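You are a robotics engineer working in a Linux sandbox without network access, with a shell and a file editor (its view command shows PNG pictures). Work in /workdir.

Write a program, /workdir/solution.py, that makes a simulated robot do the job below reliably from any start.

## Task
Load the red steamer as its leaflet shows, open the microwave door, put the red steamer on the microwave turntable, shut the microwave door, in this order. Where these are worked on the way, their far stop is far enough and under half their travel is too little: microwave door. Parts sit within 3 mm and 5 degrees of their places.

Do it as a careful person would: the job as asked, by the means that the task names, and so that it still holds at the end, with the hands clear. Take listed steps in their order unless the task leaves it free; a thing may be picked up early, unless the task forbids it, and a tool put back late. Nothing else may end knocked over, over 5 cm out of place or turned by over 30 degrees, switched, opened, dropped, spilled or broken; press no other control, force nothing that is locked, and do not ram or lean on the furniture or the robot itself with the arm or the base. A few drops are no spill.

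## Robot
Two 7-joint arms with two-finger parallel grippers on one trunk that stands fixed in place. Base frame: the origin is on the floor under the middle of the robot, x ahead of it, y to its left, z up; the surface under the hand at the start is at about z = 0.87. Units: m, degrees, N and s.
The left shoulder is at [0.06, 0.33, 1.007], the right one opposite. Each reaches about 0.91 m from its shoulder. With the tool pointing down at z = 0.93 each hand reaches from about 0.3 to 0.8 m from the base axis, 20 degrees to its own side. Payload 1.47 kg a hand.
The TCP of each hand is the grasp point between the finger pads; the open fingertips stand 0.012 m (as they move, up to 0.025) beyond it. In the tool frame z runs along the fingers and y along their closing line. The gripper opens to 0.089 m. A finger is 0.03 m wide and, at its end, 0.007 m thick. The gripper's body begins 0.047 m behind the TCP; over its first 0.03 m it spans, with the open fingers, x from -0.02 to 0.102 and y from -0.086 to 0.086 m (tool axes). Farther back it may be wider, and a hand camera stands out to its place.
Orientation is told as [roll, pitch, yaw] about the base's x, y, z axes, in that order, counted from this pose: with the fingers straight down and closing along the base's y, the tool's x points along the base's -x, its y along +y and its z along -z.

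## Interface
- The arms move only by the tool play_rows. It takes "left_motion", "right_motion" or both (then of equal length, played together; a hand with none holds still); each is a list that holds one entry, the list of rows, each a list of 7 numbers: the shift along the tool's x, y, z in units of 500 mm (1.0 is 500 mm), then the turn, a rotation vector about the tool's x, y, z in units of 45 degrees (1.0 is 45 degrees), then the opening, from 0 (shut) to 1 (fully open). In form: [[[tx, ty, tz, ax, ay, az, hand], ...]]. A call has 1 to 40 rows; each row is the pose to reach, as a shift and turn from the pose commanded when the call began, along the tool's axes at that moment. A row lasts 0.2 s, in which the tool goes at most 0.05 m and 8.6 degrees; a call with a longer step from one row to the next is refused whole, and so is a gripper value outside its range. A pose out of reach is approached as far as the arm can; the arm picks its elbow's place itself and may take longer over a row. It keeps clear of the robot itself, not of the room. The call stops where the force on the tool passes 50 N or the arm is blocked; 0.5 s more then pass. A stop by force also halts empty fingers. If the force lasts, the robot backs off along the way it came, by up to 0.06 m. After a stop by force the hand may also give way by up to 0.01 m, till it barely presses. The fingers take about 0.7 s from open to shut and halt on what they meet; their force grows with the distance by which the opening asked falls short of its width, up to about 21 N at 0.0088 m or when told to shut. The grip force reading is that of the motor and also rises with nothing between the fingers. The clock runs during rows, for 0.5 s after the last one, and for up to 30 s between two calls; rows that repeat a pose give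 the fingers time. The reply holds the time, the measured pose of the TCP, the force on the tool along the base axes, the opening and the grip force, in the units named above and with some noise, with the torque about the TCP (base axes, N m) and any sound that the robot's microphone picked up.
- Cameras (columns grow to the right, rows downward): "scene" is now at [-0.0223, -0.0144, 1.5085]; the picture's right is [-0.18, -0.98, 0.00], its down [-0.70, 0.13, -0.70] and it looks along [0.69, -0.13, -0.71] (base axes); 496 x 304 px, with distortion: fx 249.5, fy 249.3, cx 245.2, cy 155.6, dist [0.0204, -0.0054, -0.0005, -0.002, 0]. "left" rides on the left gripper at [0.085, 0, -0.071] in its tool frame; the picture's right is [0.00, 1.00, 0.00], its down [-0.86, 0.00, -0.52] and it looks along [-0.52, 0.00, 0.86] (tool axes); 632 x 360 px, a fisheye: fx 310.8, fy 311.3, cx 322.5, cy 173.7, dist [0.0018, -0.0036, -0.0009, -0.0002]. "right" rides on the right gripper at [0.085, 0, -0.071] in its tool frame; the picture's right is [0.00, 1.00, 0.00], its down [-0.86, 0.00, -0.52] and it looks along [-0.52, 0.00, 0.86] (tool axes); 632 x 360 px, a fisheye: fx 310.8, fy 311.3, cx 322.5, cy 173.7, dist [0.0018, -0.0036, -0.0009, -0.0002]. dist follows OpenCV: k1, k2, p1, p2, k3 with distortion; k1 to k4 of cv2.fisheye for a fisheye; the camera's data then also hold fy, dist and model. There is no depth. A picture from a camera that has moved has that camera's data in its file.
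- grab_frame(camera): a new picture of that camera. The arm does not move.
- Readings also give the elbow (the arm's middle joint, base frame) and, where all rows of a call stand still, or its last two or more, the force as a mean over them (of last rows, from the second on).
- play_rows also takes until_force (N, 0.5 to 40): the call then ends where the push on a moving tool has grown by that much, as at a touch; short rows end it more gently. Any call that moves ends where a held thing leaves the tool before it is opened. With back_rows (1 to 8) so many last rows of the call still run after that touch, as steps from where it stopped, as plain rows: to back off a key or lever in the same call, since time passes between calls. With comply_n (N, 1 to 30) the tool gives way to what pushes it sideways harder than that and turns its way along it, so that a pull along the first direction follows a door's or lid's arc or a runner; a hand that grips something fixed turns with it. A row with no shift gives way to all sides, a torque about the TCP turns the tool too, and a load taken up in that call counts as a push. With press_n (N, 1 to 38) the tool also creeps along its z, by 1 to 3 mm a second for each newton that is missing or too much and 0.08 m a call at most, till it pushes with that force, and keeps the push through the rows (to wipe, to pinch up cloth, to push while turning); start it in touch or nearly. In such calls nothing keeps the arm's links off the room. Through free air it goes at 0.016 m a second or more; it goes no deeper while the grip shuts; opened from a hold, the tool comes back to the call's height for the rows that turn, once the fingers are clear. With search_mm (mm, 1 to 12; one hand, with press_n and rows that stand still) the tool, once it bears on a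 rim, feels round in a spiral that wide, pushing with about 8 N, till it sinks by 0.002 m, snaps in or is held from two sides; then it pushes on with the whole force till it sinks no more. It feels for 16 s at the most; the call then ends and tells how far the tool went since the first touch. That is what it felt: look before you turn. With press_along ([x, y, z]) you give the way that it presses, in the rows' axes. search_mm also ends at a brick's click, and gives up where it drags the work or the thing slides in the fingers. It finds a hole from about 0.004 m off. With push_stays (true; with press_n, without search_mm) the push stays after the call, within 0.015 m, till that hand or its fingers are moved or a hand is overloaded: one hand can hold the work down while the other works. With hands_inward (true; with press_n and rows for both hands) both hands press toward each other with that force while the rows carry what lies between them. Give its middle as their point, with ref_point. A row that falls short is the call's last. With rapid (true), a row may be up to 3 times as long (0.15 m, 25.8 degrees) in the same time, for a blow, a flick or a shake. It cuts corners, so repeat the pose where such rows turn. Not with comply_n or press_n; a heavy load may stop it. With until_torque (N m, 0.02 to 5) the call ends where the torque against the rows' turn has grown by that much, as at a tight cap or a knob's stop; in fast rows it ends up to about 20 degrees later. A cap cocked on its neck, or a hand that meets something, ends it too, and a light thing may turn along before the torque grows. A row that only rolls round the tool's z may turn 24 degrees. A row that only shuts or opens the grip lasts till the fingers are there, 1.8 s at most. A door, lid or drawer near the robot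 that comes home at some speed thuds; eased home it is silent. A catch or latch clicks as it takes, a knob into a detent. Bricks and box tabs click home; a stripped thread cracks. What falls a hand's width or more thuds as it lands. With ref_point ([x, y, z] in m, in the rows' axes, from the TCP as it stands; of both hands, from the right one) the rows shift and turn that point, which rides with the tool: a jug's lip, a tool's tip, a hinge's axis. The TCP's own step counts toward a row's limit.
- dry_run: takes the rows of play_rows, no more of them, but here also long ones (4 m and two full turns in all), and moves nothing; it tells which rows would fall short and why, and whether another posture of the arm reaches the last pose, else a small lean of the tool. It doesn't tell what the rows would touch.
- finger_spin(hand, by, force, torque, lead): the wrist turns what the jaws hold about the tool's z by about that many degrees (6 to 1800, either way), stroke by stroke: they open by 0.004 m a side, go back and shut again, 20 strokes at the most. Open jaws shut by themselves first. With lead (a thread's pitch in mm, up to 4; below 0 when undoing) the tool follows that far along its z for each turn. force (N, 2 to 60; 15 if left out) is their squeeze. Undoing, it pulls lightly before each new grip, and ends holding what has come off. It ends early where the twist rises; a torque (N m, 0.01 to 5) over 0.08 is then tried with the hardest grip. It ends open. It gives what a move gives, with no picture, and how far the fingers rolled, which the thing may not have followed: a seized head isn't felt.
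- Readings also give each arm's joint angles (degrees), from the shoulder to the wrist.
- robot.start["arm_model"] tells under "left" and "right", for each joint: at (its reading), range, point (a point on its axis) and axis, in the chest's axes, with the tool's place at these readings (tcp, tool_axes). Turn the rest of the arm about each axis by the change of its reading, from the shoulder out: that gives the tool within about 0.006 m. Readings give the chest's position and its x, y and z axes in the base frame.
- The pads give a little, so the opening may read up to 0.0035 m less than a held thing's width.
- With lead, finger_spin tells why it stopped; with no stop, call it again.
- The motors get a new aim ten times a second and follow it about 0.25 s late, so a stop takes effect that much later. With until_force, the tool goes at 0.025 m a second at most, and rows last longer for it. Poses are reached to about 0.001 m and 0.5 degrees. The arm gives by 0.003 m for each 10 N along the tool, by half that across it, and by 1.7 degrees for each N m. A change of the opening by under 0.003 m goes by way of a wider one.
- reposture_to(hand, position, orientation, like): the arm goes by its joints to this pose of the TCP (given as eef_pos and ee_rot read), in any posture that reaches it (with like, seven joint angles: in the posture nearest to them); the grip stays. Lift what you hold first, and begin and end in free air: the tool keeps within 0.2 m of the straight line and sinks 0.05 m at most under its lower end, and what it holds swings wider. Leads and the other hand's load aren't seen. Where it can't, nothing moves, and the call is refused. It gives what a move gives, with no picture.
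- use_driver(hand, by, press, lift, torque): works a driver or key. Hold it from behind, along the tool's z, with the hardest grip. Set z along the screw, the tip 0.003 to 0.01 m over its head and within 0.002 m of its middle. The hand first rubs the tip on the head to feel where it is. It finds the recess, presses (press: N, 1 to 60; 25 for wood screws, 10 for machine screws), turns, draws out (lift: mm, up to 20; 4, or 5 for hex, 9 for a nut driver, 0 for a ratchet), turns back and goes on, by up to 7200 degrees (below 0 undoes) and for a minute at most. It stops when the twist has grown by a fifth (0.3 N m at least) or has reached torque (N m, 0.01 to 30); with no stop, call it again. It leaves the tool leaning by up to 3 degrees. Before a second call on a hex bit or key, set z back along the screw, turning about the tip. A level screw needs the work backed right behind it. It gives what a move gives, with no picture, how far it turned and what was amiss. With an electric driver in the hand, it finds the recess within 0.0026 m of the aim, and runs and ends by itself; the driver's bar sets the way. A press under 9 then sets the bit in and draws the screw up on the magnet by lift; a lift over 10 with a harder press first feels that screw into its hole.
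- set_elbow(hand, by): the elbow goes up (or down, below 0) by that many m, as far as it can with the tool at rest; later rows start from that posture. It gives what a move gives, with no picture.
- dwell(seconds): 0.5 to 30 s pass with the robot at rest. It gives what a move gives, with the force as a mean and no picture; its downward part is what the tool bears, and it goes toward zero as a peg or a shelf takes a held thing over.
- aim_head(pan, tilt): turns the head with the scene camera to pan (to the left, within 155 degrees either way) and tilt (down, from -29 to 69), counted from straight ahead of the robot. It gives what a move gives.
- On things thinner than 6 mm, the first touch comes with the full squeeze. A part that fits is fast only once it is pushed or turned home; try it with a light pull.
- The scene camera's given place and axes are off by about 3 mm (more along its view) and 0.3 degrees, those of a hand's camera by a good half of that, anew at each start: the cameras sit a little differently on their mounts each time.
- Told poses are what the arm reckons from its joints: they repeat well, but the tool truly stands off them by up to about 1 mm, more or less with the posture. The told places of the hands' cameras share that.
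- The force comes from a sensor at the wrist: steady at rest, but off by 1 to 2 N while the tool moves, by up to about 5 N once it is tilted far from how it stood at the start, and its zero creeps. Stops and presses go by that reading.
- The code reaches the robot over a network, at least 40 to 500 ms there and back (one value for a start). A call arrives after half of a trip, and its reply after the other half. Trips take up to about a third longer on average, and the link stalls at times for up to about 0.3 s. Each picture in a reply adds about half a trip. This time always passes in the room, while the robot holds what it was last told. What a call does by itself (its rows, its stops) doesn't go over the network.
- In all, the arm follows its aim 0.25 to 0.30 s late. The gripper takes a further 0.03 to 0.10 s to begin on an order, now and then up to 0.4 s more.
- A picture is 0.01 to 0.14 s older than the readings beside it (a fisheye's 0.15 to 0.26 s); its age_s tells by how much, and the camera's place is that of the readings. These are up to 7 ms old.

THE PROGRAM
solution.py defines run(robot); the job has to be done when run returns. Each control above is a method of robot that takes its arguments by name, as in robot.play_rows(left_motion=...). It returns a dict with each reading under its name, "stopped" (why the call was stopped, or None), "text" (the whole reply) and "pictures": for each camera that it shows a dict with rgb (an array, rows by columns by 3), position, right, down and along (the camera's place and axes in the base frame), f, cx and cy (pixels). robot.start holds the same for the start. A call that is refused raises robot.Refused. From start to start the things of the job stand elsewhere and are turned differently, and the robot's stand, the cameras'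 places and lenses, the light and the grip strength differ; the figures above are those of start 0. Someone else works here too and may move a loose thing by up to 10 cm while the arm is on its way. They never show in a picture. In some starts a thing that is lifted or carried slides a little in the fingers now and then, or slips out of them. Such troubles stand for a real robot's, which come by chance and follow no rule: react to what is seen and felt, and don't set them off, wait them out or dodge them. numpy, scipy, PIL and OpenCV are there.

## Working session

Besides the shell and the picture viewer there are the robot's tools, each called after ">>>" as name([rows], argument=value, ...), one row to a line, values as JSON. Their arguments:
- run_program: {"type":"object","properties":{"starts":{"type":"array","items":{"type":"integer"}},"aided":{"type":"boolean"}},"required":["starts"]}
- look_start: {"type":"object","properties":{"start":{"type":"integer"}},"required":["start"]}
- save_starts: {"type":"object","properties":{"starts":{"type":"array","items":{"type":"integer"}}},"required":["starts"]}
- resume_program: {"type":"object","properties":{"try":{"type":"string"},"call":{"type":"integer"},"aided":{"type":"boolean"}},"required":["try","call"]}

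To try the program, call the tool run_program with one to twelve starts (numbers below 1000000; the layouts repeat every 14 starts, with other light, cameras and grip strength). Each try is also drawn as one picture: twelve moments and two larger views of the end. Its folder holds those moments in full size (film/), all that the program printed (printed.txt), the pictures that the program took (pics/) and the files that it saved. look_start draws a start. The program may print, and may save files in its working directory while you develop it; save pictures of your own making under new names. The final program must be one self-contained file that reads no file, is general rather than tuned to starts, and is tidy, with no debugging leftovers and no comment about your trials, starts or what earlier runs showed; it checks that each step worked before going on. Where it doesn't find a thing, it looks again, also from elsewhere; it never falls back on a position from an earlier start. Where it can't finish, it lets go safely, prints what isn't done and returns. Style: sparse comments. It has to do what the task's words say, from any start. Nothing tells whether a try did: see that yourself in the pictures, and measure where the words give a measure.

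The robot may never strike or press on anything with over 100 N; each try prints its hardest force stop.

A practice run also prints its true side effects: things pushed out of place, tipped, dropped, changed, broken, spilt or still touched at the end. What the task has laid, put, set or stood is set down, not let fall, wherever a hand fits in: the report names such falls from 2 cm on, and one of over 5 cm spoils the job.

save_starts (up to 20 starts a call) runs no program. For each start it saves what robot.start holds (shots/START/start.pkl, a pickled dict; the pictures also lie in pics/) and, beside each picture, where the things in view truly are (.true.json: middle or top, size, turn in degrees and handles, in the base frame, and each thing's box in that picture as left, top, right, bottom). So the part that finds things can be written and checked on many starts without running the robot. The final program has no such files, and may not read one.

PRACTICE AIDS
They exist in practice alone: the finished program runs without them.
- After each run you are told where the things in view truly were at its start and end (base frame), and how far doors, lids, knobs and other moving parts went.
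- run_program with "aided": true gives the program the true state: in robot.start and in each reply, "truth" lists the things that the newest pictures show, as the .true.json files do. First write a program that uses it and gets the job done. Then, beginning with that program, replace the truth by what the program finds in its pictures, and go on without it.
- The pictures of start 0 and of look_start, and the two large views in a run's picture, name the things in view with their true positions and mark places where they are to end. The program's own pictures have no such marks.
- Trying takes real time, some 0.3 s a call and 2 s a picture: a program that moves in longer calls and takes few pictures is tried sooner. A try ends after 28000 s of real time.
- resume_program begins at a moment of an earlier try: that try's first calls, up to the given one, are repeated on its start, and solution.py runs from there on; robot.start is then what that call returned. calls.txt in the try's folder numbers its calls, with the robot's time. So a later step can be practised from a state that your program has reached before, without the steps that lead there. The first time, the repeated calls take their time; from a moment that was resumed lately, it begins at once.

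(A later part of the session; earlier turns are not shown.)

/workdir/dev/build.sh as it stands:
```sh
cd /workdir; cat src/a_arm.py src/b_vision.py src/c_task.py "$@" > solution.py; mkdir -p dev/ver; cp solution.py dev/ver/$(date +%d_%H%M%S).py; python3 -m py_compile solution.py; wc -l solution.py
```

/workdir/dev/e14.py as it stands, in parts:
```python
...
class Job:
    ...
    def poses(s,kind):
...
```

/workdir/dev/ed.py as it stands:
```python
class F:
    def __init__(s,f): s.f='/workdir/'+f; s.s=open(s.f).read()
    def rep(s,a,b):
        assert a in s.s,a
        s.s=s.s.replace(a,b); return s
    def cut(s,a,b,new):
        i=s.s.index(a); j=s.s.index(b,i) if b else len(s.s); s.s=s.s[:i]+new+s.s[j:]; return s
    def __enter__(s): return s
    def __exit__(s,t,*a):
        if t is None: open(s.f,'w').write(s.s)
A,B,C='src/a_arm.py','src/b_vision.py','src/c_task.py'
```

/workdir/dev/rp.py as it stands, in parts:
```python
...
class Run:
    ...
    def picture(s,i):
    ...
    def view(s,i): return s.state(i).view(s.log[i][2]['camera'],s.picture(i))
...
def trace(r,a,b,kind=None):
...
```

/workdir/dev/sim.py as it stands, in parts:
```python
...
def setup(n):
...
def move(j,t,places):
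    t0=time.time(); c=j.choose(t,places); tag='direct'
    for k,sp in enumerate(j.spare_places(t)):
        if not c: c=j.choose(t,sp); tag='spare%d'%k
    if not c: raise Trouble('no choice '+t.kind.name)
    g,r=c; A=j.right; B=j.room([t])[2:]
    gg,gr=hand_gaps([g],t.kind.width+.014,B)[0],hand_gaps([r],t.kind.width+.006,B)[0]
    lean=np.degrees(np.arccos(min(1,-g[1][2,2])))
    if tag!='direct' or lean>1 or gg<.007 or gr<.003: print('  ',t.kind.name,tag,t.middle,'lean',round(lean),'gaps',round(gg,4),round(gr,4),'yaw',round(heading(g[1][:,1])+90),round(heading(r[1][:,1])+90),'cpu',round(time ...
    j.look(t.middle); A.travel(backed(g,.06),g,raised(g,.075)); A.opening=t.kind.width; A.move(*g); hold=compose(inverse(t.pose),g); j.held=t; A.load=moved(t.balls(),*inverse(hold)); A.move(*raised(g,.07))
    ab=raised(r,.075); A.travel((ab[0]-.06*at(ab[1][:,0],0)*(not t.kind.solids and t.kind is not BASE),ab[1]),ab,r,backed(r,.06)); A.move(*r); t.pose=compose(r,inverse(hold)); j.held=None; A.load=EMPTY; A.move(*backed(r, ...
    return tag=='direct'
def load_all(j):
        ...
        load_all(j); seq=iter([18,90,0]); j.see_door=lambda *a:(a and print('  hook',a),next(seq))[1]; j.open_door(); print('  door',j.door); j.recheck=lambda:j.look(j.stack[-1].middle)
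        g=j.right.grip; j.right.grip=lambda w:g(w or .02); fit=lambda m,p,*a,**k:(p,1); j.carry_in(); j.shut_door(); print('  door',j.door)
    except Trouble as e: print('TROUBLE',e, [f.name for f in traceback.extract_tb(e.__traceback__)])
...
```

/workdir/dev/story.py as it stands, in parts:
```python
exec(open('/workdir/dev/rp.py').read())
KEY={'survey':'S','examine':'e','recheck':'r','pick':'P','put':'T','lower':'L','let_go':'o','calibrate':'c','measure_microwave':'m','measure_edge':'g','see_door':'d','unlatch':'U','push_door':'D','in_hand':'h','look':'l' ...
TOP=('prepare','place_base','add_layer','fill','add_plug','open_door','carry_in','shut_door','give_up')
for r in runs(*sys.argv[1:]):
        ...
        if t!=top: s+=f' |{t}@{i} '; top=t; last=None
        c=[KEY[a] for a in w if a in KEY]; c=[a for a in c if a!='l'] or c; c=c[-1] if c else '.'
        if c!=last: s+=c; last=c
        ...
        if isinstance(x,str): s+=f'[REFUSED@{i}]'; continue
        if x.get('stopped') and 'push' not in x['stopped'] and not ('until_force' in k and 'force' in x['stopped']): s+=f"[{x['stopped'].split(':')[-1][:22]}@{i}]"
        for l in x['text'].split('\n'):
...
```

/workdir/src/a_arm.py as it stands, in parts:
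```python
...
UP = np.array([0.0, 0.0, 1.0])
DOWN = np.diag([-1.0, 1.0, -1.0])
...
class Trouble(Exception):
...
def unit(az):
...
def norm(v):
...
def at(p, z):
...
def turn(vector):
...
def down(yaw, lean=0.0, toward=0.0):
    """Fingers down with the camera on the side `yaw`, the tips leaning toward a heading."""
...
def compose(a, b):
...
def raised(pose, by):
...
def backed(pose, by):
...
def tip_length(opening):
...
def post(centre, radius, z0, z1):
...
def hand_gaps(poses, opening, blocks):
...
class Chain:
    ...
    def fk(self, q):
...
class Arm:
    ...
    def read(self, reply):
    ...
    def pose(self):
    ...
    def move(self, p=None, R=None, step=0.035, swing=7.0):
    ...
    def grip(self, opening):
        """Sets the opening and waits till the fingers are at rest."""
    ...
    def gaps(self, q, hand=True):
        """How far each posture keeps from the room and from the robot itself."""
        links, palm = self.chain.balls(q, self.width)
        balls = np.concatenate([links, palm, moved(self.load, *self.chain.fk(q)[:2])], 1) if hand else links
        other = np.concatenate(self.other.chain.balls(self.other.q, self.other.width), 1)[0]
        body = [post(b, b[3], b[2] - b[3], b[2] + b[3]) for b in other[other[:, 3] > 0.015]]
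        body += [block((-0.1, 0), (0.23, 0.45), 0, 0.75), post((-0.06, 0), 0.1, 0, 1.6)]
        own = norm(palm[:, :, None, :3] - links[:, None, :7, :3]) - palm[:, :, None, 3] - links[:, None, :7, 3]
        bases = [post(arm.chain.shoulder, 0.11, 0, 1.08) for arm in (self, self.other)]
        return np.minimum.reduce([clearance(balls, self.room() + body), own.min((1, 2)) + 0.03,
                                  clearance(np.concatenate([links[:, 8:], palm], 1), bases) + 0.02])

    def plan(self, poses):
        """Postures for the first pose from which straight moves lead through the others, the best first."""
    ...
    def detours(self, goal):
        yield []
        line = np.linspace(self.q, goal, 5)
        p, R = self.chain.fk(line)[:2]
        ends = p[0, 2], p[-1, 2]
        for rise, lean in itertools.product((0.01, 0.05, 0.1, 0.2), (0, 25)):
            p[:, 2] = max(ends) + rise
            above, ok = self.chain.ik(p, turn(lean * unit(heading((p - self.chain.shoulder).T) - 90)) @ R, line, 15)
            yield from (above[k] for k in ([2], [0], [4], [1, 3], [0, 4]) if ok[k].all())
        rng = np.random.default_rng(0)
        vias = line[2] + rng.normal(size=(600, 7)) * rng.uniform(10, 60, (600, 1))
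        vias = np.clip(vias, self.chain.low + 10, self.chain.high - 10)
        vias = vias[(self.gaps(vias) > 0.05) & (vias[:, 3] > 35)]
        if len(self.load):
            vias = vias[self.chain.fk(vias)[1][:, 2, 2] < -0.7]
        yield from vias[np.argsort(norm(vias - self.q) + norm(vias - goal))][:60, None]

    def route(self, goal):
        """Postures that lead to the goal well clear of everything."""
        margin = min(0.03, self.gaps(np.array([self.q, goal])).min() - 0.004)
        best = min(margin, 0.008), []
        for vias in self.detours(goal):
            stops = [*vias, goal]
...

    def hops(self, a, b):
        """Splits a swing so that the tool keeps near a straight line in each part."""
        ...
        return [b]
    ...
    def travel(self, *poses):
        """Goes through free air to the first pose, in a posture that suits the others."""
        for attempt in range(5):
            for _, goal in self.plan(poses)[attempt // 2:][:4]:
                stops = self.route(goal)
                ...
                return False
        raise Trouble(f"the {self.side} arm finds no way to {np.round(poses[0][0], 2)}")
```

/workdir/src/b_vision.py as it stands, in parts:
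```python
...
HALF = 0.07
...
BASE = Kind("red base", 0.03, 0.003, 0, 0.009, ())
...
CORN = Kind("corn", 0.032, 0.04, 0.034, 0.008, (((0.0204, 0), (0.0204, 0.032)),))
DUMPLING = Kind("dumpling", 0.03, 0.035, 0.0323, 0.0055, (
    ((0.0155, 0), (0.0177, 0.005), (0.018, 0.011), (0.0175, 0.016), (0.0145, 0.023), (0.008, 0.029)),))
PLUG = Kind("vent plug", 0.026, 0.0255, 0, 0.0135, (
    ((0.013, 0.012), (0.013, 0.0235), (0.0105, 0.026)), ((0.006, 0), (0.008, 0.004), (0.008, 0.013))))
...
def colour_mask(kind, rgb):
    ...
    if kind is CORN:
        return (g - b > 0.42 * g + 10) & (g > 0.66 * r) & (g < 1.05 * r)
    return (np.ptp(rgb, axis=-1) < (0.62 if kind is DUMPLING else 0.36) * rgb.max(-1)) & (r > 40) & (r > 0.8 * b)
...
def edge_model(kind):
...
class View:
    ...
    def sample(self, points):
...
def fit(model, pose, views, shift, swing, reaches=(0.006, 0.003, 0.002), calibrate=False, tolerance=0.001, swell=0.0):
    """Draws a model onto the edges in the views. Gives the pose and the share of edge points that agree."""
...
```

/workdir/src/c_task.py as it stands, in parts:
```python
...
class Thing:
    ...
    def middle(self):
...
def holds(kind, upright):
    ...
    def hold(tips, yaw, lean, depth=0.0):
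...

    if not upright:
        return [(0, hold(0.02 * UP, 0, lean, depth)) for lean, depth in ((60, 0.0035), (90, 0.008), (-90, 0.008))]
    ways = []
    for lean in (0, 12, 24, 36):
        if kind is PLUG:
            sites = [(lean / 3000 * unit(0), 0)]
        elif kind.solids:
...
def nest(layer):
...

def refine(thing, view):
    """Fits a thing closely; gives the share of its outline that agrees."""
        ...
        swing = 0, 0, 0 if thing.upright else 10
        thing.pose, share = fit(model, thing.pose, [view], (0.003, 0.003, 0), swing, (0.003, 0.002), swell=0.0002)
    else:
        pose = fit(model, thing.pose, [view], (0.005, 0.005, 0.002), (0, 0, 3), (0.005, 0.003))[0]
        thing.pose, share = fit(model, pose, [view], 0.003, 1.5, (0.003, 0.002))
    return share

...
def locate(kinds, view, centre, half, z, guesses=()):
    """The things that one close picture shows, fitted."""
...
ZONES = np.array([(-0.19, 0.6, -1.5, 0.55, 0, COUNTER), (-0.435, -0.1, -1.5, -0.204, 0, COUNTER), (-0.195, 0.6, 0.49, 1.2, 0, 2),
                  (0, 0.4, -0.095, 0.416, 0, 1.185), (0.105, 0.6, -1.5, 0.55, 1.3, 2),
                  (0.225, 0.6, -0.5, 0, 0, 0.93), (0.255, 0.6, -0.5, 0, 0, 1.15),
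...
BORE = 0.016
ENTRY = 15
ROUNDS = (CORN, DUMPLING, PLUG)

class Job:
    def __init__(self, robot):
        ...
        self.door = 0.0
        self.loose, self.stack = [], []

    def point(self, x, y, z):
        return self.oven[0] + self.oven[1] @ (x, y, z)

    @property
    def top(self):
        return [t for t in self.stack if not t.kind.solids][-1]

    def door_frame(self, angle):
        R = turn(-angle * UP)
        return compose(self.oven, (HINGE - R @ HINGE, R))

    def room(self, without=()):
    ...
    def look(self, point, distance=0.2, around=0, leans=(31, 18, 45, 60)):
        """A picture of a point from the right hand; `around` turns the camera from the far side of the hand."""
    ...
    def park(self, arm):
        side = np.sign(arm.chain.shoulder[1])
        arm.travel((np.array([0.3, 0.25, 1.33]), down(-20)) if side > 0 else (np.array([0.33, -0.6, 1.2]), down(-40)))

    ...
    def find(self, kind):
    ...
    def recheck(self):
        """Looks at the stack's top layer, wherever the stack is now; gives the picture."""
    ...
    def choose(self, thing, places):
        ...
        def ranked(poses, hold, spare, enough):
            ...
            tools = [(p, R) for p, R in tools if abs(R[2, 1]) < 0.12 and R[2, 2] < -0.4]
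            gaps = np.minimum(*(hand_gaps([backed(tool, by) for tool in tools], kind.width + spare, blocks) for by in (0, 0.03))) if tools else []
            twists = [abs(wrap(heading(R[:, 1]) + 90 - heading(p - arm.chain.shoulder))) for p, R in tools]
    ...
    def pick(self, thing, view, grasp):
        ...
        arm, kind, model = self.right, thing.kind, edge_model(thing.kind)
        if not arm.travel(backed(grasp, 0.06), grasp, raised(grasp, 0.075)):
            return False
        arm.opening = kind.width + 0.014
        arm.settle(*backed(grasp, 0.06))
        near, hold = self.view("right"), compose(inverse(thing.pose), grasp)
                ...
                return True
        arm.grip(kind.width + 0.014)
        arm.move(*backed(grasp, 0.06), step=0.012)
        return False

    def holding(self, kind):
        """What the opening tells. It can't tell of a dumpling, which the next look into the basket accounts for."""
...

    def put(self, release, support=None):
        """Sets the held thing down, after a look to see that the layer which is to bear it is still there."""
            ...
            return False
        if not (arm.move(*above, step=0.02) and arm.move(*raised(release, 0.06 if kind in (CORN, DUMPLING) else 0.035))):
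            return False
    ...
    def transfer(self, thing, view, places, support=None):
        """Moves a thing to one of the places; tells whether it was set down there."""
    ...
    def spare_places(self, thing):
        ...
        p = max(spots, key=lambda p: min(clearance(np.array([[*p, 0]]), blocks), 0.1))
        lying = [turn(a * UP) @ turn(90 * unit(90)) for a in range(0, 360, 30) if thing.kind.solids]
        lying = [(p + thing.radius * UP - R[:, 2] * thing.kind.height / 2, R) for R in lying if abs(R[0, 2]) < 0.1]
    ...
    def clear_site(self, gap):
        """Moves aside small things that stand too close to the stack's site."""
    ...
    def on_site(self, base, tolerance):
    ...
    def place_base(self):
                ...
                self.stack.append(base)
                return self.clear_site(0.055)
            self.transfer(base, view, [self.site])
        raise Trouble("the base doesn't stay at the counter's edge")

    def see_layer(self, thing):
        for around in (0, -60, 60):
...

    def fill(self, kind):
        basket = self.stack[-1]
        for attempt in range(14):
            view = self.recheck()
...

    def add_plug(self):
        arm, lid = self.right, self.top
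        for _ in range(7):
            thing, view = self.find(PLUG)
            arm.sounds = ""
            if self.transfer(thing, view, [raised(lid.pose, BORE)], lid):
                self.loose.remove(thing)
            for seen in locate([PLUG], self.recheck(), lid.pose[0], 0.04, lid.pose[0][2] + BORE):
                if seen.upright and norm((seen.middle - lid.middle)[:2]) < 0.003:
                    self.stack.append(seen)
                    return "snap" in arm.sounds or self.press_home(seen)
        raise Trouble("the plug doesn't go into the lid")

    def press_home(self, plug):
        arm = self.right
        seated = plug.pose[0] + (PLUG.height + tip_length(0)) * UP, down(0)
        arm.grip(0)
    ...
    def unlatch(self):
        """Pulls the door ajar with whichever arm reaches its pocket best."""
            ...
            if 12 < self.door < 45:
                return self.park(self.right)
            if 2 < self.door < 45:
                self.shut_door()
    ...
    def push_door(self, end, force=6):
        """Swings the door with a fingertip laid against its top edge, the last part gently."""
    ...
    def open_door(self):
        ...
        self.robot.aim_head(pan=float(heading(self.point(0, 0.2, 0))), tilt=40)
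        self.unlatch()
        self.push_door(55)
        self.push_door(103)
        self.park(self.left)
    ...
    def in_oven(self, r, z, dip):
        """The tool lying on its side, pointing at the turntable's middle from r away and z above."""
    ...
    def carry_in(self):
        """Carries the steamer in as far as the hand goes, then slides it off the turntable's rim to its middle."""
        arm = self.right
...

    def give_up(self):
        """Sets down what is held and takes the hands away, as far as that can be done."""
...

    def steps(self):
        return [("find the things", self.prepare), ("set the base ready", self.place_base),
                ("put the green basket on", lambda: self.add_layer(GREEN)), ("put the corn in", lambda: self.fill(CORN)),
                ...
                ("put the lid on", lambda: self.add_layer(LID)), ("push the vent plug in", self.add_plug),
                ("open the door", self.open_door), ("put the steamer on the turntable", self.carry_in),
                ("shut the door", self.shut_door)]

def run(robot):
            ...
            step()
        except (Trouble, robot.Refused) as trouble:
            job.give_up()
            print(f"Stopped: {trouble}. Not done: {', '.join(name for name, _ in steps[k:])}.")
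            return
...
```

```bash
cd /workdir && export OMP_NUM_THREADS=1
cat > dev/t.py <<'E'
exec(open('/workdir/dev/ed.py').read())
with F(A) as f:
    f.cut('    def route(self, goal):','    def hops(','''    def routes(self, goal):
        """Lists of postures that lead to the goal; first those that keep well clear of everything but near their ends."""
        ends, tight = np.array([self.q, goal]), []
        end_gaps = self.gaps(ends)
        for vias in self.detours(goal) if end_gaps[1] > 0.002 else ():
            stops = [*vias, goal]
            path = np.concatenate([np.linspace(a, b, int(np.abs(b - a).max() / 3) + 3) for a, b in zip([self.q] + stops, stops)])
            gaps, wanted = self.gaps(path), (end_gaps - 0.003 + 0.0007 * np.abs(path[:, None] - ends).max(-1)).min(1)
            shortfall, danger = ((np.minimum(wanted, margin) - gaps).max() for margin in (0.03, 0.008))
            if shortfall <= 0:
                yield stops
            elif danger <= 0:
                tight.append((shortfall, stops))
        yield from (stops for _, stops in sorted(tight, key=lambda route: route[0]))

''')
    f.cut('        for attempt in range(5):\n            for _, goal','        raise Trouble(f"the {self.side} arm finds','''        for skip_goals, skip_routes in ((0, 0), (0, 0), (0, 4), (1, 0), (1, 8), (2, 0), (0, 12), (0, 16)):
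            routes = (stops for _, goal in self.plan(poses)[skip_goals:][:4] for stops in self.routes(goal))
            stops = next(itertools.islice(routes, skip_routes, None), None)
            with contextlib.suppress(self.robot.Refused):
                if stops and all(map(self.swing_to, [q for a, b in zip([self.q] + stops, stops) for q in self.hops(a, b)])):
                    return True
                if stops and self.blocked:
                    return False
''')
    f.rep("body = [post(b, b[3], b[2] - b[3], b[2] + b[3]) for b in other[other[:, 3] > 0.015]]","body = [post(b, b[3], b[2] - b[3], b[2] + b[3]) for b in other[other[:, 3] > 0.015] + (0, 0, 0, 0.03)]")
with F(B) as f:
    f.rep("(g > 0.66 * r)","(g > 0.55 * r)")
    f.rep("0.035, 0.0323, 0.0055,","0.035, 0.032, 0.0042,")
with F(C) as f:
    f.rep('''    if not upright:
        return [''','''    if not upright and kind is DUMPLING:
        return [(0, hold(0.011 * UP, 0, -115, 0.008))]
    if not upright:
        return [''')
    f.rep("        if kind is PLUG:\n            sites","        if kind is PLUG or (kind is DUMPLING and lean):\n            sites")
    f.rep('''def refine(thing, view):''','''def pleated(view, foot):
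    """Whether a dumpling shows its pleated top."""
    rings = np.array([foot + r * unit(np.arange(0, 360, 4.0)) + z * UP for r, z in ((0.009, 0.027), (0.011, 0.026), (0.013, 0.024))])
    grey = np.log(view.sample(rings).mean(-1) + 10).mean(0)
    return not norm(np.abs(np.fft.rfft(grey)[10:19])) < 0.45


def refine(thing, view):''')
    f.rep('''swing, (0.003, 0.002), swell=0.0002)
''','''swing, (0.003, 0.002), swell=0.0002)
        if thing.kind is DUMPLING and not pleated(view, thing.pose[0]):
            overturned = compose(thing.pose, (DUMPLING.height * UP, DOWN))
            thing.pose, share = fit(model, overturned, [view], (0.003, 0.003, 0), 0, (0.003, 0.002), tolerance=0.0015)
''')
    f.rep("(0, 0.4, -0.095, 0.416, 0, 1.185)","(-0.008, 0.4, -0.103, 0.416, 0, 1.185)")
    f.rep('''        if not arm.travel(backed(grasp, 0.06), grasp, raised(grasp, 0.075)):
            return False
        arm.opening = kind.width + 0.014
''','''        arm.grip(kind.width + 0.014)
        if not arm.travel(backed(grasp, 0.06), grasp, raised(grasp, 0.075)):
            return False
''')
    f.rep("blocks) for by in (0, 0.03))) if tools else []","blocks) for by in (0, 0.03, 0.06)], 0) if tools else []")
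    f.rep("gaps = np.minimum(*(hand_gaps(","gaps = np.min([hand_gaps(")
    f.cut('    def put(self, release','        if not (arm.move(*above, step=0.02)','''    def still_there(self, layer, lookout):
        if norm(self.right.p - lookout[0]) > 0.01:
            self.right.move(*lookout, step=0.02)
        return fit(edge_model(layer.kind), layer.pose, [self.view("right")], 0.001, 0, (0.003, 0.002))[1] > 0.5

    def put(self, release, support=None):
        """Sets the held thing down, after a look past it to see that the layer which is to bear it is still there."""
        arm, kind = self.right, self.held.kind
        above = raised(release, 0.075)
        asides = [0.1 * self.site[1][:, 0], -0.06 * at(above[1][:, 0], 0)] if support and not kind.solids else [0]
        lookouts = [(above[0] + aside, above[1]) for aside in asides]
        arm.move(*raised(arm.pose, 0.07), step=0.012)
        if not (self.holding(kind) and arm.travel(*lookouts, above, release, backed(release, 0.06))):
            return False
        if support and not any(self.still_there(support, lookout) for lookout in lookouts):
            return False
''')
    f.rep("turn(90 * unit(90)) for a in range(0, 360, 30) if thing.kind.solids]","turn(tilt * unit(90)) for a in range(0, 360, 30) if thing.kind.solids]")
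    f.rep("        lying = [turn(a * UP)","        tilt = 80 if thing.kind is DUMPLING else 90  # from there a dumpling rolls upright\n        lying = [turn(a * UP)")
E
python3 dev/t.py; cat dev/fake.py; python3 - <<'E'
exec(open('/workdir/dev/rp.py').read())
r=Run('025_start5'); trace(r,97,130)
E
```

```text
import pickle
class Fake:
    class Refused(Exception): pass
    def __init__(s, n=1, q=None, things=()):
        s.start=pickle.load(open(f'/workdir/shots/{n}/start.pkl','rb')); s.things=things
        s.C={k:Chain(s.start,k) for k in ('left','right')}
        s.q={k:np.array(s.start[k+'_joint angles']) for k in s.C}; s.q.update(q or {}); s.w={k:SPAN for k in s.C}
        s.start.update(s.reply())
    def reply(s):
        r={'stopped':None,'text':''}
        for k,C in s.C.items():
            p,R=C.fk(s.q[k])[:2]
            r.update({k+'_eef_pos':p[0],k+'_ee_rot':Rotation.from_matrix(R[0]@DOWN).as_euler('xyz',degrees=True),k+'_joint angles':s.q[k],k+'_width':s.w[k],k+'_force':[0,0,-7.5*(abs(s.w[k]-.02)<1e-4)]})
        return r
    def play_rows(s,**kw):
        for k,C in s.C.items():
            if k+'_motion' in kw:
                p,R=C.fk(s.q[k])[:2]; p,R=p[0],R[0]
                for r in np.array(kw[k+'_motion'][0]):
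                    q,ok=C.ik(p+R@r[:3]*.5,R@turn(r[3:6]*45),s.q[k][None],20); s.q[k]=q[0]; s.w[k]=r[6]*SPAN
                    if not ok[0]: print('SHORT',k)
        return s.reply()
    def reposture_to(s,hand,position,orientation,like): s.q[hand]=np.array(like); return s.reply()
    def dwell(s,seconds): return s.reply()
    def grab_frame(s,camera): return {'truth':s.things}
97 look/travel [0.2643, -0.2282, 1.0391] 0.0883 [-0.4, 0.0, -0.5] 
98 PIC recheck/look/view 
99 look/travel [0.7168, -0.2179, 0.9693] 0.0883 [-0.1, -0.2, -0.2] 
100 PIC examine/look/view 
101 pick/travel [0.7148, -0.2241, 0.9625] 0.0883 [-0.1, -0.1, -0.3] 
102 settle/move [0.7149, -0.224, 0.9624] 0.0544 [0.1, -0.1, 0.0] 
103 settle/move [0.7159, -0.224, 0.9623] 0.0544 [0.0, -0.1, -0.3] 
104 PIC transfer/pick/view 
105 pick/touch [0.7382, -0.2188, 0.9042] 0.0544 [-0.2, -0.1, -0.1] 
106 settle/move [0.7385, -0.2177, 0.9056] 0.0544 [-0.1, -0.2, -0.3] 
107 settle/move [0.7385, -0.2177, 0.9056] 0.0544 [0.0, -0.3, -0.2] 
108 pick/grip [0.7386, -0.2179, 0.9061] 0.0391 [0.2, 0.6, 1.6] 
109 pick/grip [0.7386, -0.218, 0.9061] 0.0391 [0.5, 0.4, 2.4] 
110 put/move [0.7389, -0.2179, 0.9759] 0.0391 [0.1, -0.2, -0.7] 
111 put/travel [0.4059, -0.1502, 1.0238] 0.0391 [0.6, -0.5, -0.2] 
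112 put/travel [0.3199, -0.2354, 1.0139] 0.0391 [0.7, -0.8, 0.0] 
113 put/travel [0.3199, -0.2354, 1.0141] 0.0391 [0.8, -0.9, 0.0] 
114 put/travel [0.319, -0.2356, 1.0147] 0.0391 [0.8, -0.7, 0.2] 
115 PIC transfer/put/view 
116 put/move [0.319, -0.2356, 1.015] 0.0391 [0.9, -1.0, 0.0] 
117 put/move [0.3192, -0.2351, 0.9987] 0.0391 [0.6, -0.9, 0.1] 
118 settle/move [0.3191, -0.2362, 0.9992] 0.0391 [0.6, -0.8, 0.0] 
119 settle/move [0.3192, -0.235, 0.9976] 0.0391 [0.7, -1.0, -0.1] 
120 lower/touch [0.3196, -0.2355, 0.9544] 0.0391 [1.4, -0.7, 0.0] 
121 lower/touch [0.3186, -0.2354, 0.94] 0.0391 [0.9, -0.9, 0.8]  the force on the tool chang
122 lower/touch [0.3186, -0.2352, 0.94] 0.0391 [0.2, -1.0, 1.8]  the force on the tool chang
123 let_go/grip [0.3187, -0.2364, 0.94] 0.0464 [0.6, -1.0, 0.4] 
124 let_go/move [0.3017, -0.2194, 0.9949] 0.0464 [0.7, -1.3, 0.4] 
125 look/travel [0.264, -0.2284, 1.0394] 0.0464 [-0.6, -0.1, -0.3] 
126 look/grip [0.264, -0.2283, 1.0396] 0.0883 [-0.4, -0.1, -0.3] 
127 PIC recheck/look/view 
128 look/travel [0.6015, -0.1494, 0.9698] 0.0883 [0.0, -0.6, -0.3] 
129 PIC examine/look/view 
```

```bash
cd /workdir && export OMP_NUM_THREADS=1; cat > dev/t.py <<'E'
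exec(open('/workdir/dev/ed.py').read())
with F(C) as f:
    f.rep("                return self.clear_site(0.055)\n","                return\n")
    f.cut('    def see_layer(','    def fill(','''    def sits(self, thing, place):
        """Looks whether a square part lies level and low on the stack; gives that and the last picture."""
        for around in (0, -60, 60):
            view = self.look(thing.pose[0] + thing.kind.height * UP, 0.2, around)
            for seen in locate([thing.kind], view, thing.pose[0], 0.2, thing.pose[0][2], [thing]):
                p, R = thing.pose = seen.pose
                if abs(p[2] - place[0][2]) + HALF * norm(R[:2, 2]) < 0.003:
                    thing.pose = at(p, place[0][2]), turn(thing.yaw * UP)
                    return True, view
        return False, view

    def add_layer(self, kind):
        for _ in range(7):
            if self.top.kind is BASE and not self.on_site(self.top, 0.008):
                self.loose.append(self.stack.pop())
                self.place_base()
            self.clear_site(0.055)
            thing, view = self.find(kind)
            home, place = thing.pose, nest(self.top)
            if self.transfer(thing, view, [place], self.top):
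                for next_place in (place, home):
                    seated, view = self.sits(thing, place)
                    if seated:
                        self.loose.remove(thing)
                        self.stack.append(thing)
                        return
                    self.transfer(thing, view, [next_place])
            self.recheck()
        raise Trouble(f"the {kind.name} doesn't sit on the stack")

''')
    f.rep("        basket = self.stack[-1]\n        for attempt in range(14):","        basket = self.top\n        for _ in range(14):")
    f.cut('    def add_plug(','    def press_home(','''    def add_plug(self):
        arm, lid = self.right, self.top
        for _ in range(8):
            for seen in locate([PLUG], self.recheck(), lid.pose[0], 0.04, lid.pose[0][2] + BORE):
                if seen.upright and norm((seen.middle - lid.middle)[:2]) < 0.003:
                    self.stack.append(seen)
                    if "snap" not in arm.sounds:
                        self.press_home(seen)
                    return
            thing, view = self.find(PLUG)
            arm.sounds = ""
            if self.transfer(thing, view, [raised(lid.pose, BORE)], lid):
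                self.loose.remove(thing)
        raise Trouble("the plug doesn't go into the lid")

''')
    f.rep('''        self.unlatch()
        self.push_door(55)
''','''        if self.door < 12:
            self.unlatch()
        self.park(self.right)
        if self.door < 45:
            self.push_door(55)
''')
    f.rep("                return self.park(self.right)\n","                return\n")
    f.rep('''        self.stack = []
        arm.grip(0)
        for _ in range(2):
            for r, z, step in ((0.182, 0.037, 0.02), (0.145, 0.036, 0.002), (0.13, 0.03, 0.002), (0.12, 0.026, 0.002), (0.114, 0.026, 0.002),
                               (0.14, 0.042, 0.005), (0.22, 0.052, 0.02), (0.31, 0.052, 0.02)):
                arm.move(*backed(self.in_oven(r, z, 8), tip_length(0)), step=step)
''','''        self.stack = []

    def centre_steamer(self):
        """Pushes the steamer by the end of its handle off the turntable's rim to its middle."""
        arm = self.right
        stroke = [backed(self.in_oven(r, z, 8), tip_length(0)) for r, z, _ in STROKE]
        arm.grip(0)
        if norm(arm.p - stroke[0][0]) > 0.05:
            arm.travel(stroke[-1], *stroke[:5])
        for _ in range(2):
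            for pose, (_, _, step) in zip(stroke, STROKE):
                arm.move(*pose, step=step)
''')
    f.rep('"""Carries the steamer in as far as the hand goes, then slides it off the turntable\'s rim to its middle."""','"""Carries the steamer in as far as the hand goes."""')
    f.rep("ROUNDS = (CORN","# The fingertips' way in the microwave: distance from the turntable's middle, height over it, step.\nSTROKE = [(0.182, 0.037, 0.02), (0.145, 0.036, 0.002), (0.13, 0.03, 0.002), (0.12, 0.026, 0.002), (0.114, 0.026, 0.002),\n          (0.14, 0.042, 0.005), (0.22, 0.052, 0.02), (0.31, 0.052, 0.02)]\nROUNDS = (CORN")
    f.rep('''("put the steamer on the turntable", self.carry_in),
                ("shut''','''("put the steamer in", self.carry_in),
                ("centre it on the turntable", self.centre_steamer), ("shut''')
    f.rep("def give_up(","def stand_back(")
    f.cut('    def steps(self):','        return [("find','''    def attempt(self, step):
        """Does a step, a second time from a fresh posture if need be; gives what stopped it."""
        for _ in range(2):
            try:
                step()
                return None
            except (Trouble, self.robot.Refused) as error:
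                trouble = error
                self.stand_back()
        return trouble

    def steps(self):
''')
    f.cut('        try:\n            step()\n        except (Trouble, robot','            print(f"Stopped','''        trouble = job.attempt(step)
        if trouble:
''')
with F('dev/sim.py') as f:
    f.rep("j.look(t.middle); A.travel(backed","j.look(t.middle+t.kind.height/2*UP,.17 if t.kind.solids else .21); A.grip(t.kind.width+.014); A.travel(backed")
    f.rep("A.travel((ab[0]-.06*at(ab[1][:,0],0)*(not t.kind.solids and t.kind is not BASE),ab[1]),ab,r,backed(r,.06))","A.travel(*[(ab[0]+d*(not t.kind.solids and t.kind is not BASE),ab[1]) for d in (.1*j.site[1][:,0],-.06*at(ab[1][:,0],0))],ab,r,backed(r,.06))")
    f.rep("j.carry_in();","j.carry_in(); j.centre_steamer();")
with F('dev/story.py') as f:
    f.rep("'carry_in','shut_door','give_up'","'carry_in','centre_steamer','shut_door','stand_back'").rep("'put':'T',","'put':'T','put_back':'B',").rep("c=c[-1] if c else '.'","c='B' if 'B' in c else c[-1] if c else '.'")
    f.rep("if x.get('stopped') and","if x.get('stopped') and not ('left the tool' in x['stopped'] and .03<x['right_width']<.036) and")
E
python3 dev/t.py; (timeout 560 python3 dev/sim.py 0 1 2 3 4 5 6 > /tmp/s1.txt 2>&1 &  timeout 560 python3 dev/sim.py 7 8 9 10 11 12 13 > /tmp/s2.txt 2>&1; wait); cat /tmp/s1.txt /tmp/s2.txt
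```

```text
layout 0
   corn direct [ 0.74  -0.422  0.886] lean 12 gaps 0.0311 0.0062 yaw -1 -45 cpu 1.1
   vent plug direct [ 0.501 -0.311  0.887] lean 0 gaps 0.0778 0.0017 yaw 5 0 cpu 0.2
  hook ('right',)
TROUBLE the right arm finds no way to [ 0.33 -0.6   1.2 ] ['<module>', 'open_door', 'park', 'travel']
  cpu 69
layout 1
   corn direct [ 0.668 -0.476  0.886] lean 12 gaps 0.0078 0.0062 yaw -45 135 cpu 0.3
   vent plug direct [ 0.485 -0.314  0.887] lean 0 gaps 0.0624 0.0017 yaw 2 0 cpu 0.2
  hook ('right',)
TROUBLE the right arm finds no way to [ 0.33 -0.6   1.2 ] ['<module>', 'open_door', 'park', 'travel']
  cpu 68
layout 2
   corn direct [ 0.737 -0.47   0.886] lean 12 gaps 0.0061 0.0062 yaw -6 45 cpu 0.9
   corn direct [ 0.748 -0.238  0.886] lean 24 gaps 0.0123 0.0075 yaw 1 225 cpu 1.0
   vent plug direct [ 0.489 -0.177  0.883] lean 0 gaps 0.0196 0.0017 yaw 42 0 cpu 0.2
  hook ('right',)
TROUBLE the right arm finds no way to [ 0.33 -0.6   1.2 ] ['<module>', 'open_door', 'park', 'travel']
  cpu 74
layout 3
   corn direct [ 0.702 -0.366  0.886] lean 12 gaps 0.0084 0.0062 yaw 0 135 cpu 0.5
TROUBLE the right arm finds no way to [ 0.27 -0.24  1.05] ['<module>', 'load_all', 'on', 'move', 'travel']
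  cpu 26
layout 4
   corn direct [ 0.724 -0.371  0.886] lean 12 gaps 0.0318 0.0062 yaw 2 45 cpu 1.1
   corn direct [ 0.738 -0.226  0.886] lean 12 gaps 0.0133 0.0062 yaw 24 135 cpu 0.9
TROUBLE the right arm finds no way to [ 0.33 -0.34  1.05] ['<module>', 'load_all', 'on', 'move', 'travel']
  cpu 41
layout 5
   corn direct [ 0.753 -0.215  0.886] lean 24 gaps 0.0259 0.0057 yaw 8 -45 cpu 0.6
   vent plug direct [ 0.474 -0.193  0.887] lean 0 gaps 0.0511 0.0017 yaw 12 30 cpu 0.2
  hook ('left',)
  door 100.0
  door 0
  cpu 17
layout 6
   corn direct [ 0.743 -0.26   0.886] lean 12 gaps 0.0227 0.0062 yaw 4 -45 cpu 1.1
   vent plug direct [ 0.63  -0.142  0.887] lean 0 gaps 0.0241 0.0017 yaw 12 30 cpu 0.2
  hook ('left',)
  door 100.0
  door 0
  cpu 16
layout 7
   corn direct [ 0.732 -0.201  0.886] lean 12 gaps 0.0117 0.0062 yaw 17 45 cpu 0.7
   corn direct [ 0.792 -0.087  0.886] lean 24 gaps 0.0215 0.0057 yaw 14 -45 cpu 0.5
   corn direct [ 0.742 -0.329  0.886] lean 12 gaps 0.0119 0.0062 yaw -70 135 cpu 0.4
   dumpling direct [ 0.751 -0.269  0.885] lean 12 gaps 0.0531 0.0023 yaw 1 45 cpu 0.8
   vent plug direct [ 0.5   -0.266  0.883] lean 0 gaps 0.022 0.0017 yaw 3 30 cpu 0.1
  hook ('left',)
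  door 100.0
  door 0
  cpu 14
layout 8
   corn direct [ 0.73  -0.106  0.886] lean 24 gaps 0.0056 0.0075 yaw 37 225 cpu 0.5
   corn direct [ 0.75  -0.309  0.886] lean 24 gaps 0.0464 0.0057 yaw 7 135 cpu 1.0
   vent plug direct [ 0.515 -0.083  0.883] lean 0 gaps 0.0197 0.0017 yaw -8 30 cpu 0.2
  hook ('left',)
  door 100.0
  door 0
  cpu 20
layout 9
   corn direct [ 0.717 -0.414  0.886] lean 12 gaps 0.049 0.0062 yaw -1 -45 cpu 1.0
   corn direct [ 0.745 -0.545  0.886] lean 12 gaps 0.0288 0.0062 yaw -19 225 cpu 0.4
   dumpling direct [ 0.751 -0.318  0.885] lean 12 gaps 0.0048 0.0023 yaw 26 -45 cpu 0.6
   lid direct [ 0.316 -1.038  0.878] lean 24 gaps 0.1267 0.0176 yaw -60 -60 cpu 0.4
   vent plug direct [ 0.546 -0.332  0.887] lean 0 gaps 0.0444 0.0017 yaw -4 -15 cpu 0.2
  hook ('right',)
  door 100.0
  door 0
  cpu 18
layout 10
   corn direct [ 0.767 -0.254  0.886] lean 12 gaps 0.057 0.0062 yaw 9 -45 cpu 0.5
   vent plug direct [ 0.535 -0.206  0.887] lean 0 gaps 0.0609 0.0017 yaw 16 15 cpu 0.1
  hook ('right',)
  door 100.0
  door 0
  cpu 17
layout 11
   corn direct [ 0.569 -0.172  0.886] lean 12 gaps 0.0113 0.0062 yaw -21 45 cpu 0.5
   corn direct [ 0.756 -0.309  0.886] lean 12 gaps 0.0169 0.0062 yaw -2 -45 cpu 0.8
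   vent plug direct [ 0.723 -0.453  0.883] lean 12 gaps 0.0295 0.0021 yaw -5 0 cpu 0.4
  hook ('right',)
TROUBLE the right arm finds no way to [ 0.33 -0.6   1.2 ] ['<module>', 'open_door', 'park', 'travel']
  cpu 65
layout 12
   vent plug spare0 [ 0.43  -0.336  0.883] lean 30 gaps 0.0218 0.0429 yaw 180 30 cpu 0.1
   corn direct [ 0.707 -0.322  0.886] lean 12 gaps 0.042 0.0062 yaw 7 45 cpu 0.6
   vent plug direct [ 0.503 -0.122  0.883] lean 0 gaps 0.0097 0.0017 yaw 45 0 cpu 0.2
  hook ('right',)
TROUBLE the right arm finds no way to [ 0.33 -0.6   1.2 ] ['<module>', 'open_door', 'park', 'travel']
  cpu 68
layout 13
   corn direct [ 0.714 -0.168  0.886] lean 12 gaps 0.0383 0.0062 yaw 7 45 cpu 0.9
TROUBLE the right arm finds no way to [ 0.27 -0.24  1.05] ['<module>', 'load_all', 'on', 'move', 'travel']
  cpu 24
```

```bash
cd /workdir && export OMP_NUM_THREADS=1; cat > dev/t.py <<'E'
__name__='x'
exec(open('/workdir/dev/sim.py').read())
T=Arm.travel
def tr(s,*poses):
    try: return T(s,*poses)
    except Trouble:
        P=s.plan(poses); print([p[0] for p in poses],poses[0][1],s.p,s.q,s.gaps(s.q[None])); print([(m,q,s.gaps(q[None])) for m,q in P]); raise
Arm.travel=tr
for n in (3,):
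    j=setup(n); load_all(j)
E
python3 dev/t.py 2>&1 | head -20
```

```text
   corn direct [ 0.702 -0.366  0.886] lean 12 gaps 0.0084 0.0062 yaw 0 135 cpu 0.3
[array([ 0.27 , -0.243,  1.052]), array([ 0.27 , -0.243,  1.052]), array([ 0.27 , -0.243,  1.052]), array([ 0.27 , -0.243,  0.977]), array([ 0.27 , -0.243,  1.037])] [[ 0.707  0.707  0.   ]
 [ 0.707 -0.707  0.   ]
 [ 0.     0.    -1.   ]] [ 0.73  -0.265  0.969] [ 5.543 46.478 -0.    48.927  0.004 84.59  -4.465] [0.016]
[(np.float64(0.09362507780226725), array([ 22.571, -50.846,   0.   , 142.771,   0.008,  88.077, -22.435]), array([0.041]))]
Traceback (most recent call last):
  File "/workdir/dev/t.py", line 10, in <module>
    j=setup(n); load_all(j)
                ~~~~~~~~^^^
  File "<string>", line 51, in load_all
  File "<string>", line 44, in on
  File "<string>", line 32, in move
  File "/workdir/dev/t.py", line 5, in tr
    try: return T(s,*poses)
                ~^^^^^^^^^^
  File "src/a_arm.py", line 371, in travel
    raise Trouble(f"the {self.side} arm finds no way to {np.round(poses[0][0], 2)}")
x.Trouble: the right arm finds no way to [ 0.27 -0.24  1.05]
```

```bash
cd /workdir && export OMP_NUM_THREADS=1; grep -n "def routes\|def still_there\|def centre_steamer\|def attempt\|def pleated" src/*.py; cat > dev/t.py <<'E'
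__name__='x'
exec(open('/workdir/dev/sim.py').read())
T=Arm.travel
def tr(s,*poses):
    P=s.plan(poses)
    if P and next(s.routes(P[0][1]),None) is None:
        goal=P[0][1]; print('from',s.p,s.q,'to',poses[0][0],goal)
        for vias in itertools.islice(s.detours(goal),7):
            stops=[*vias,goal]; path=np.concatenate([np.linspace(a,b,int(np.abs(b-a).max()/6)+2) for a,b in zip([s.q]+stops,stops)])
            print([s.chain.fk(v)[0][0] for v in vias],(s.gaps(path)*1e3).round().astype(int))
        raise SystemExit
    return T(s,*poses)
Arm.travel=tr
for n in (3,4):
    try: j=setup(n); load_all(j)
    except SystemExit: pass
E
python3 dev/t.py 2>&1 | head -40
```

```text
src/a_arm.py:331:    def routes(self, goal):
src/c_task.py:114:def pleated(view, foot):
src/c_task.py:403:    def still_there(self, layer, lookout):
src/c_task.py:708:    def centre_steamer(self):
src/c_task.py:738:    def attempt(self, step):
   corn direct [ 0.702 -0.366  0.886] lean 12 gaps 0.0084 0.0062 yaw 0 135 cpu 0.4
from [ 0.73  -0.265  0.969] [ 5.543 46.478 -0.    48.927  0.004 84.59  -4.465] to [ 0.27  -0.243  1.052] [ 22.571 -50.846   0.    142.771   0.008  88.077 -22.435]
[] [ 16  -9 -17   3  29  56  84 106 101 102 111 109  94  84  77  73  58  41]
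[array([ 0.51 , -0.218,  1.062])] [ 16  -1 -12  -6  13  35  58  82 107 103 100 100 104  85  70  61  59  63  54  41]
[array([ 0.27 , -0.243,  1.062])] [ 16  -9 -18   3  29  56  84 106 102 102 111 114 100  91  85  81  66  50  50  41]
[array([ 0.634, -0.231,  1.062]), array([ 0.381, -0.224,  1.062])] [ 16  -5 -18  -8  13  35  35  59  83 107 103 100 103  98  78  58  41  41  45  54  49  41]
[array([ 0.51 , -0.218,  1.062])] [ 16   0 -11  -5  12  34  53  75  98 109 114 114 112 114 120 120 107  80  57  43  38  47  47  41]
[array([ 0.73 , -0.265,  1.062])] [ 16   1  -9  -6   9  26  41  41  61  74  77  94 116 117 112  87  69  64  58  41]
[array([ 0.27 , -0.243,  1.062])] [ 16 -14 -18   7  31  55  66  65  77  99 126 146 153 153 143 133 124 115 102  86  69  49  49  46  44  43  42  41]
   corn direct [ 0.724 -0.371  0.886] lean 12 gaps 0.0318 0.0062 yaw 2 45 cpu 1.2
   corn direct [ 0.738 -0.226  0.886] lean 12 gaps 0.0133 0.0062 yaw 24 135 cpu 0.9
from [ 0.733 -0.459  0.969] [-10.826  53.203  -0.001  37.185   0.     89.604  -5.835] to [ 0.33  -0.343  1.052] [ -2.816 -41.555   0.    138.163  -0.001  83.391  42.171]
[] [ 10  -7 -27 -20  -1  21  44  68  94 112 129 139 118  98  80  62  47  41]
[array([ 0.561, -0.39 ,  1.062])] [ 10   0 -14 -22 -14   3  21  41  62  85  96  96 107 117 105  85  69  53  43  41]
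[array([ 0.33 , -0.343,  1.062])] [ 10  -7 -28 -20  -1  21  44  69  94 109 126 143 123 105  88  70  57  50  50  41]
[array([ 0.664, -0.424,  1.062]), array([ 0.443, -0.362,  1.062])] [ 10 -10 -31 -17   4   4  22  41  62  83 106 118 119 119  95  70  70  55  44  38  41]
[array([ 0.561, -0.39 ,  1.062])] [ 10   2 -11 -19 -15  -1  16  32  49  62  74  88  95  96  97  98  98 103 107  90  61  43  34  41]
[array([ 0.733, -0.459,  1.062])] [ 10   4  -7 -15 -14  -4  11  23  36  36  53  69  78  88 110 127 120  89  64  45  41]
[array([ 0.33 , -0.343,  1.062])] [ 10 -12 -32 -13   6  28  50  53  51  63  84 109 137 128 122 119 115  99  82  65  49  49  47  45  44  42  41]
```

```bash
cd /workdir && export OMP_NUM_THREADS=1; cat > dev/t.py <<'E'
exec(open('/workdir/dev/ed.py').read())
with F(A) as f:
    f.rep('''        ends = p[0, 2], p[-1, 2]
        for rise, lean in itertools.product((0.01, 0.05, 0.1, 0.2), (0, 25)):
            p[:, 2] = max(ends) + rise
''','''        ends = p[[0, 0, 2, 4, 4], 2]
        for heights, lean in itertools.product([ends, *(max(ends[::4]) + rise for rise in (0.01, 0.05, 0.1, 0.2))], (0, 25)):
            p[:, 2] = heights
''')
    f.rep("for k in ([2], [0], [4], [1, 3], [0, 4]) if ok","for k in ([2], [0], [4], [1], [3], [1, 3], [0, 4]) if ok")
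with F(C) as f:
    f.rep("np.array([0.3, 0.25, 1.33]), down(-20)","np.array([0.26, 0.32, 1.39]), down(-30)")
E
python3 dev/t.py; (timeout 560 python3 dev/sim.py 0 1 2 3 4 5 6 > /tmp/s1.txt 2>&1 &  timeout 560 python3 dev/sim.py 7 8 9 10 11 12 13 > /tmp/s2.txt 2>&1; wait); cat /tmp/s1.txt /tmp/s2.txt | grep -v "corn direct\|plug direct" | tr '\n' ' ' | sed 's/layout/\nlayout/g'
```

```text
layout 0   hook ('right',)   door 100.0   door 0   cpu 24 
layout 1   hook ('right',)   door 100.0   door 0   cpu 25 
layout 2   hook ('right',)   door 100.0   door 0   cpu 29 
layout 3   hook ('left',)   door 100.0   door 0   cpu 22 
layout 4   hook ('right',)   door 100.0   door 0   cpu 27 
layout 5   hook ('left',)   door 100.0   door 0   cpu 23 
layout 6   hook ('left',)   door 100.0   door 0   cpu 19 
layout 7    dumpling direct [ 0.751 -0.269  0.885] lean 12 gaps 0.0531 0.0023 yaw 1 45 cpu 0.8   hook ('left',)   door 100.0   door 0   cpu 19 
layout 8   hook ('left',)   door 100.0   door 0   cpu 23 
layout 9    dumpling direct [ 0.751 -0.318  0.885] lean 12 gaps 0.0048 0.0023 yaw 26 -45 cpu 0.7    lid direct [ 0.316 -1.038  0.878] lean 24 gaps 0.1267 0.0176 yaw -60 -60 cpu 0.4   hook ('right',)   door 100.0   door 0   cpu 25 
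layout 10   hook ('right',)   door 100.0   door 0   cpu 17 
layout 11   hook ('right',)   door 100.0   door 0   cpu 22 
layout 12    vent plug spare0 [ 0.43  -0.336  0.883] lean 30 gaps 0.0218 0.0429 yaw 180 30 cpu 0.1   hook ('right',)   door 100.0   door 0   cpu 25 
layout 13    dumpling direct [ 0.765 -0.241  0.885] lean 12 gaps 0.0116 0.0023 yaw 33 45 cpu 0.3   hook ('left',)   door 100.0   door 0   cpu 22 
```

```bash
cd /workdir && sh dev/build.sh dev/wrap.py
```

```text
1450 solution.py
```

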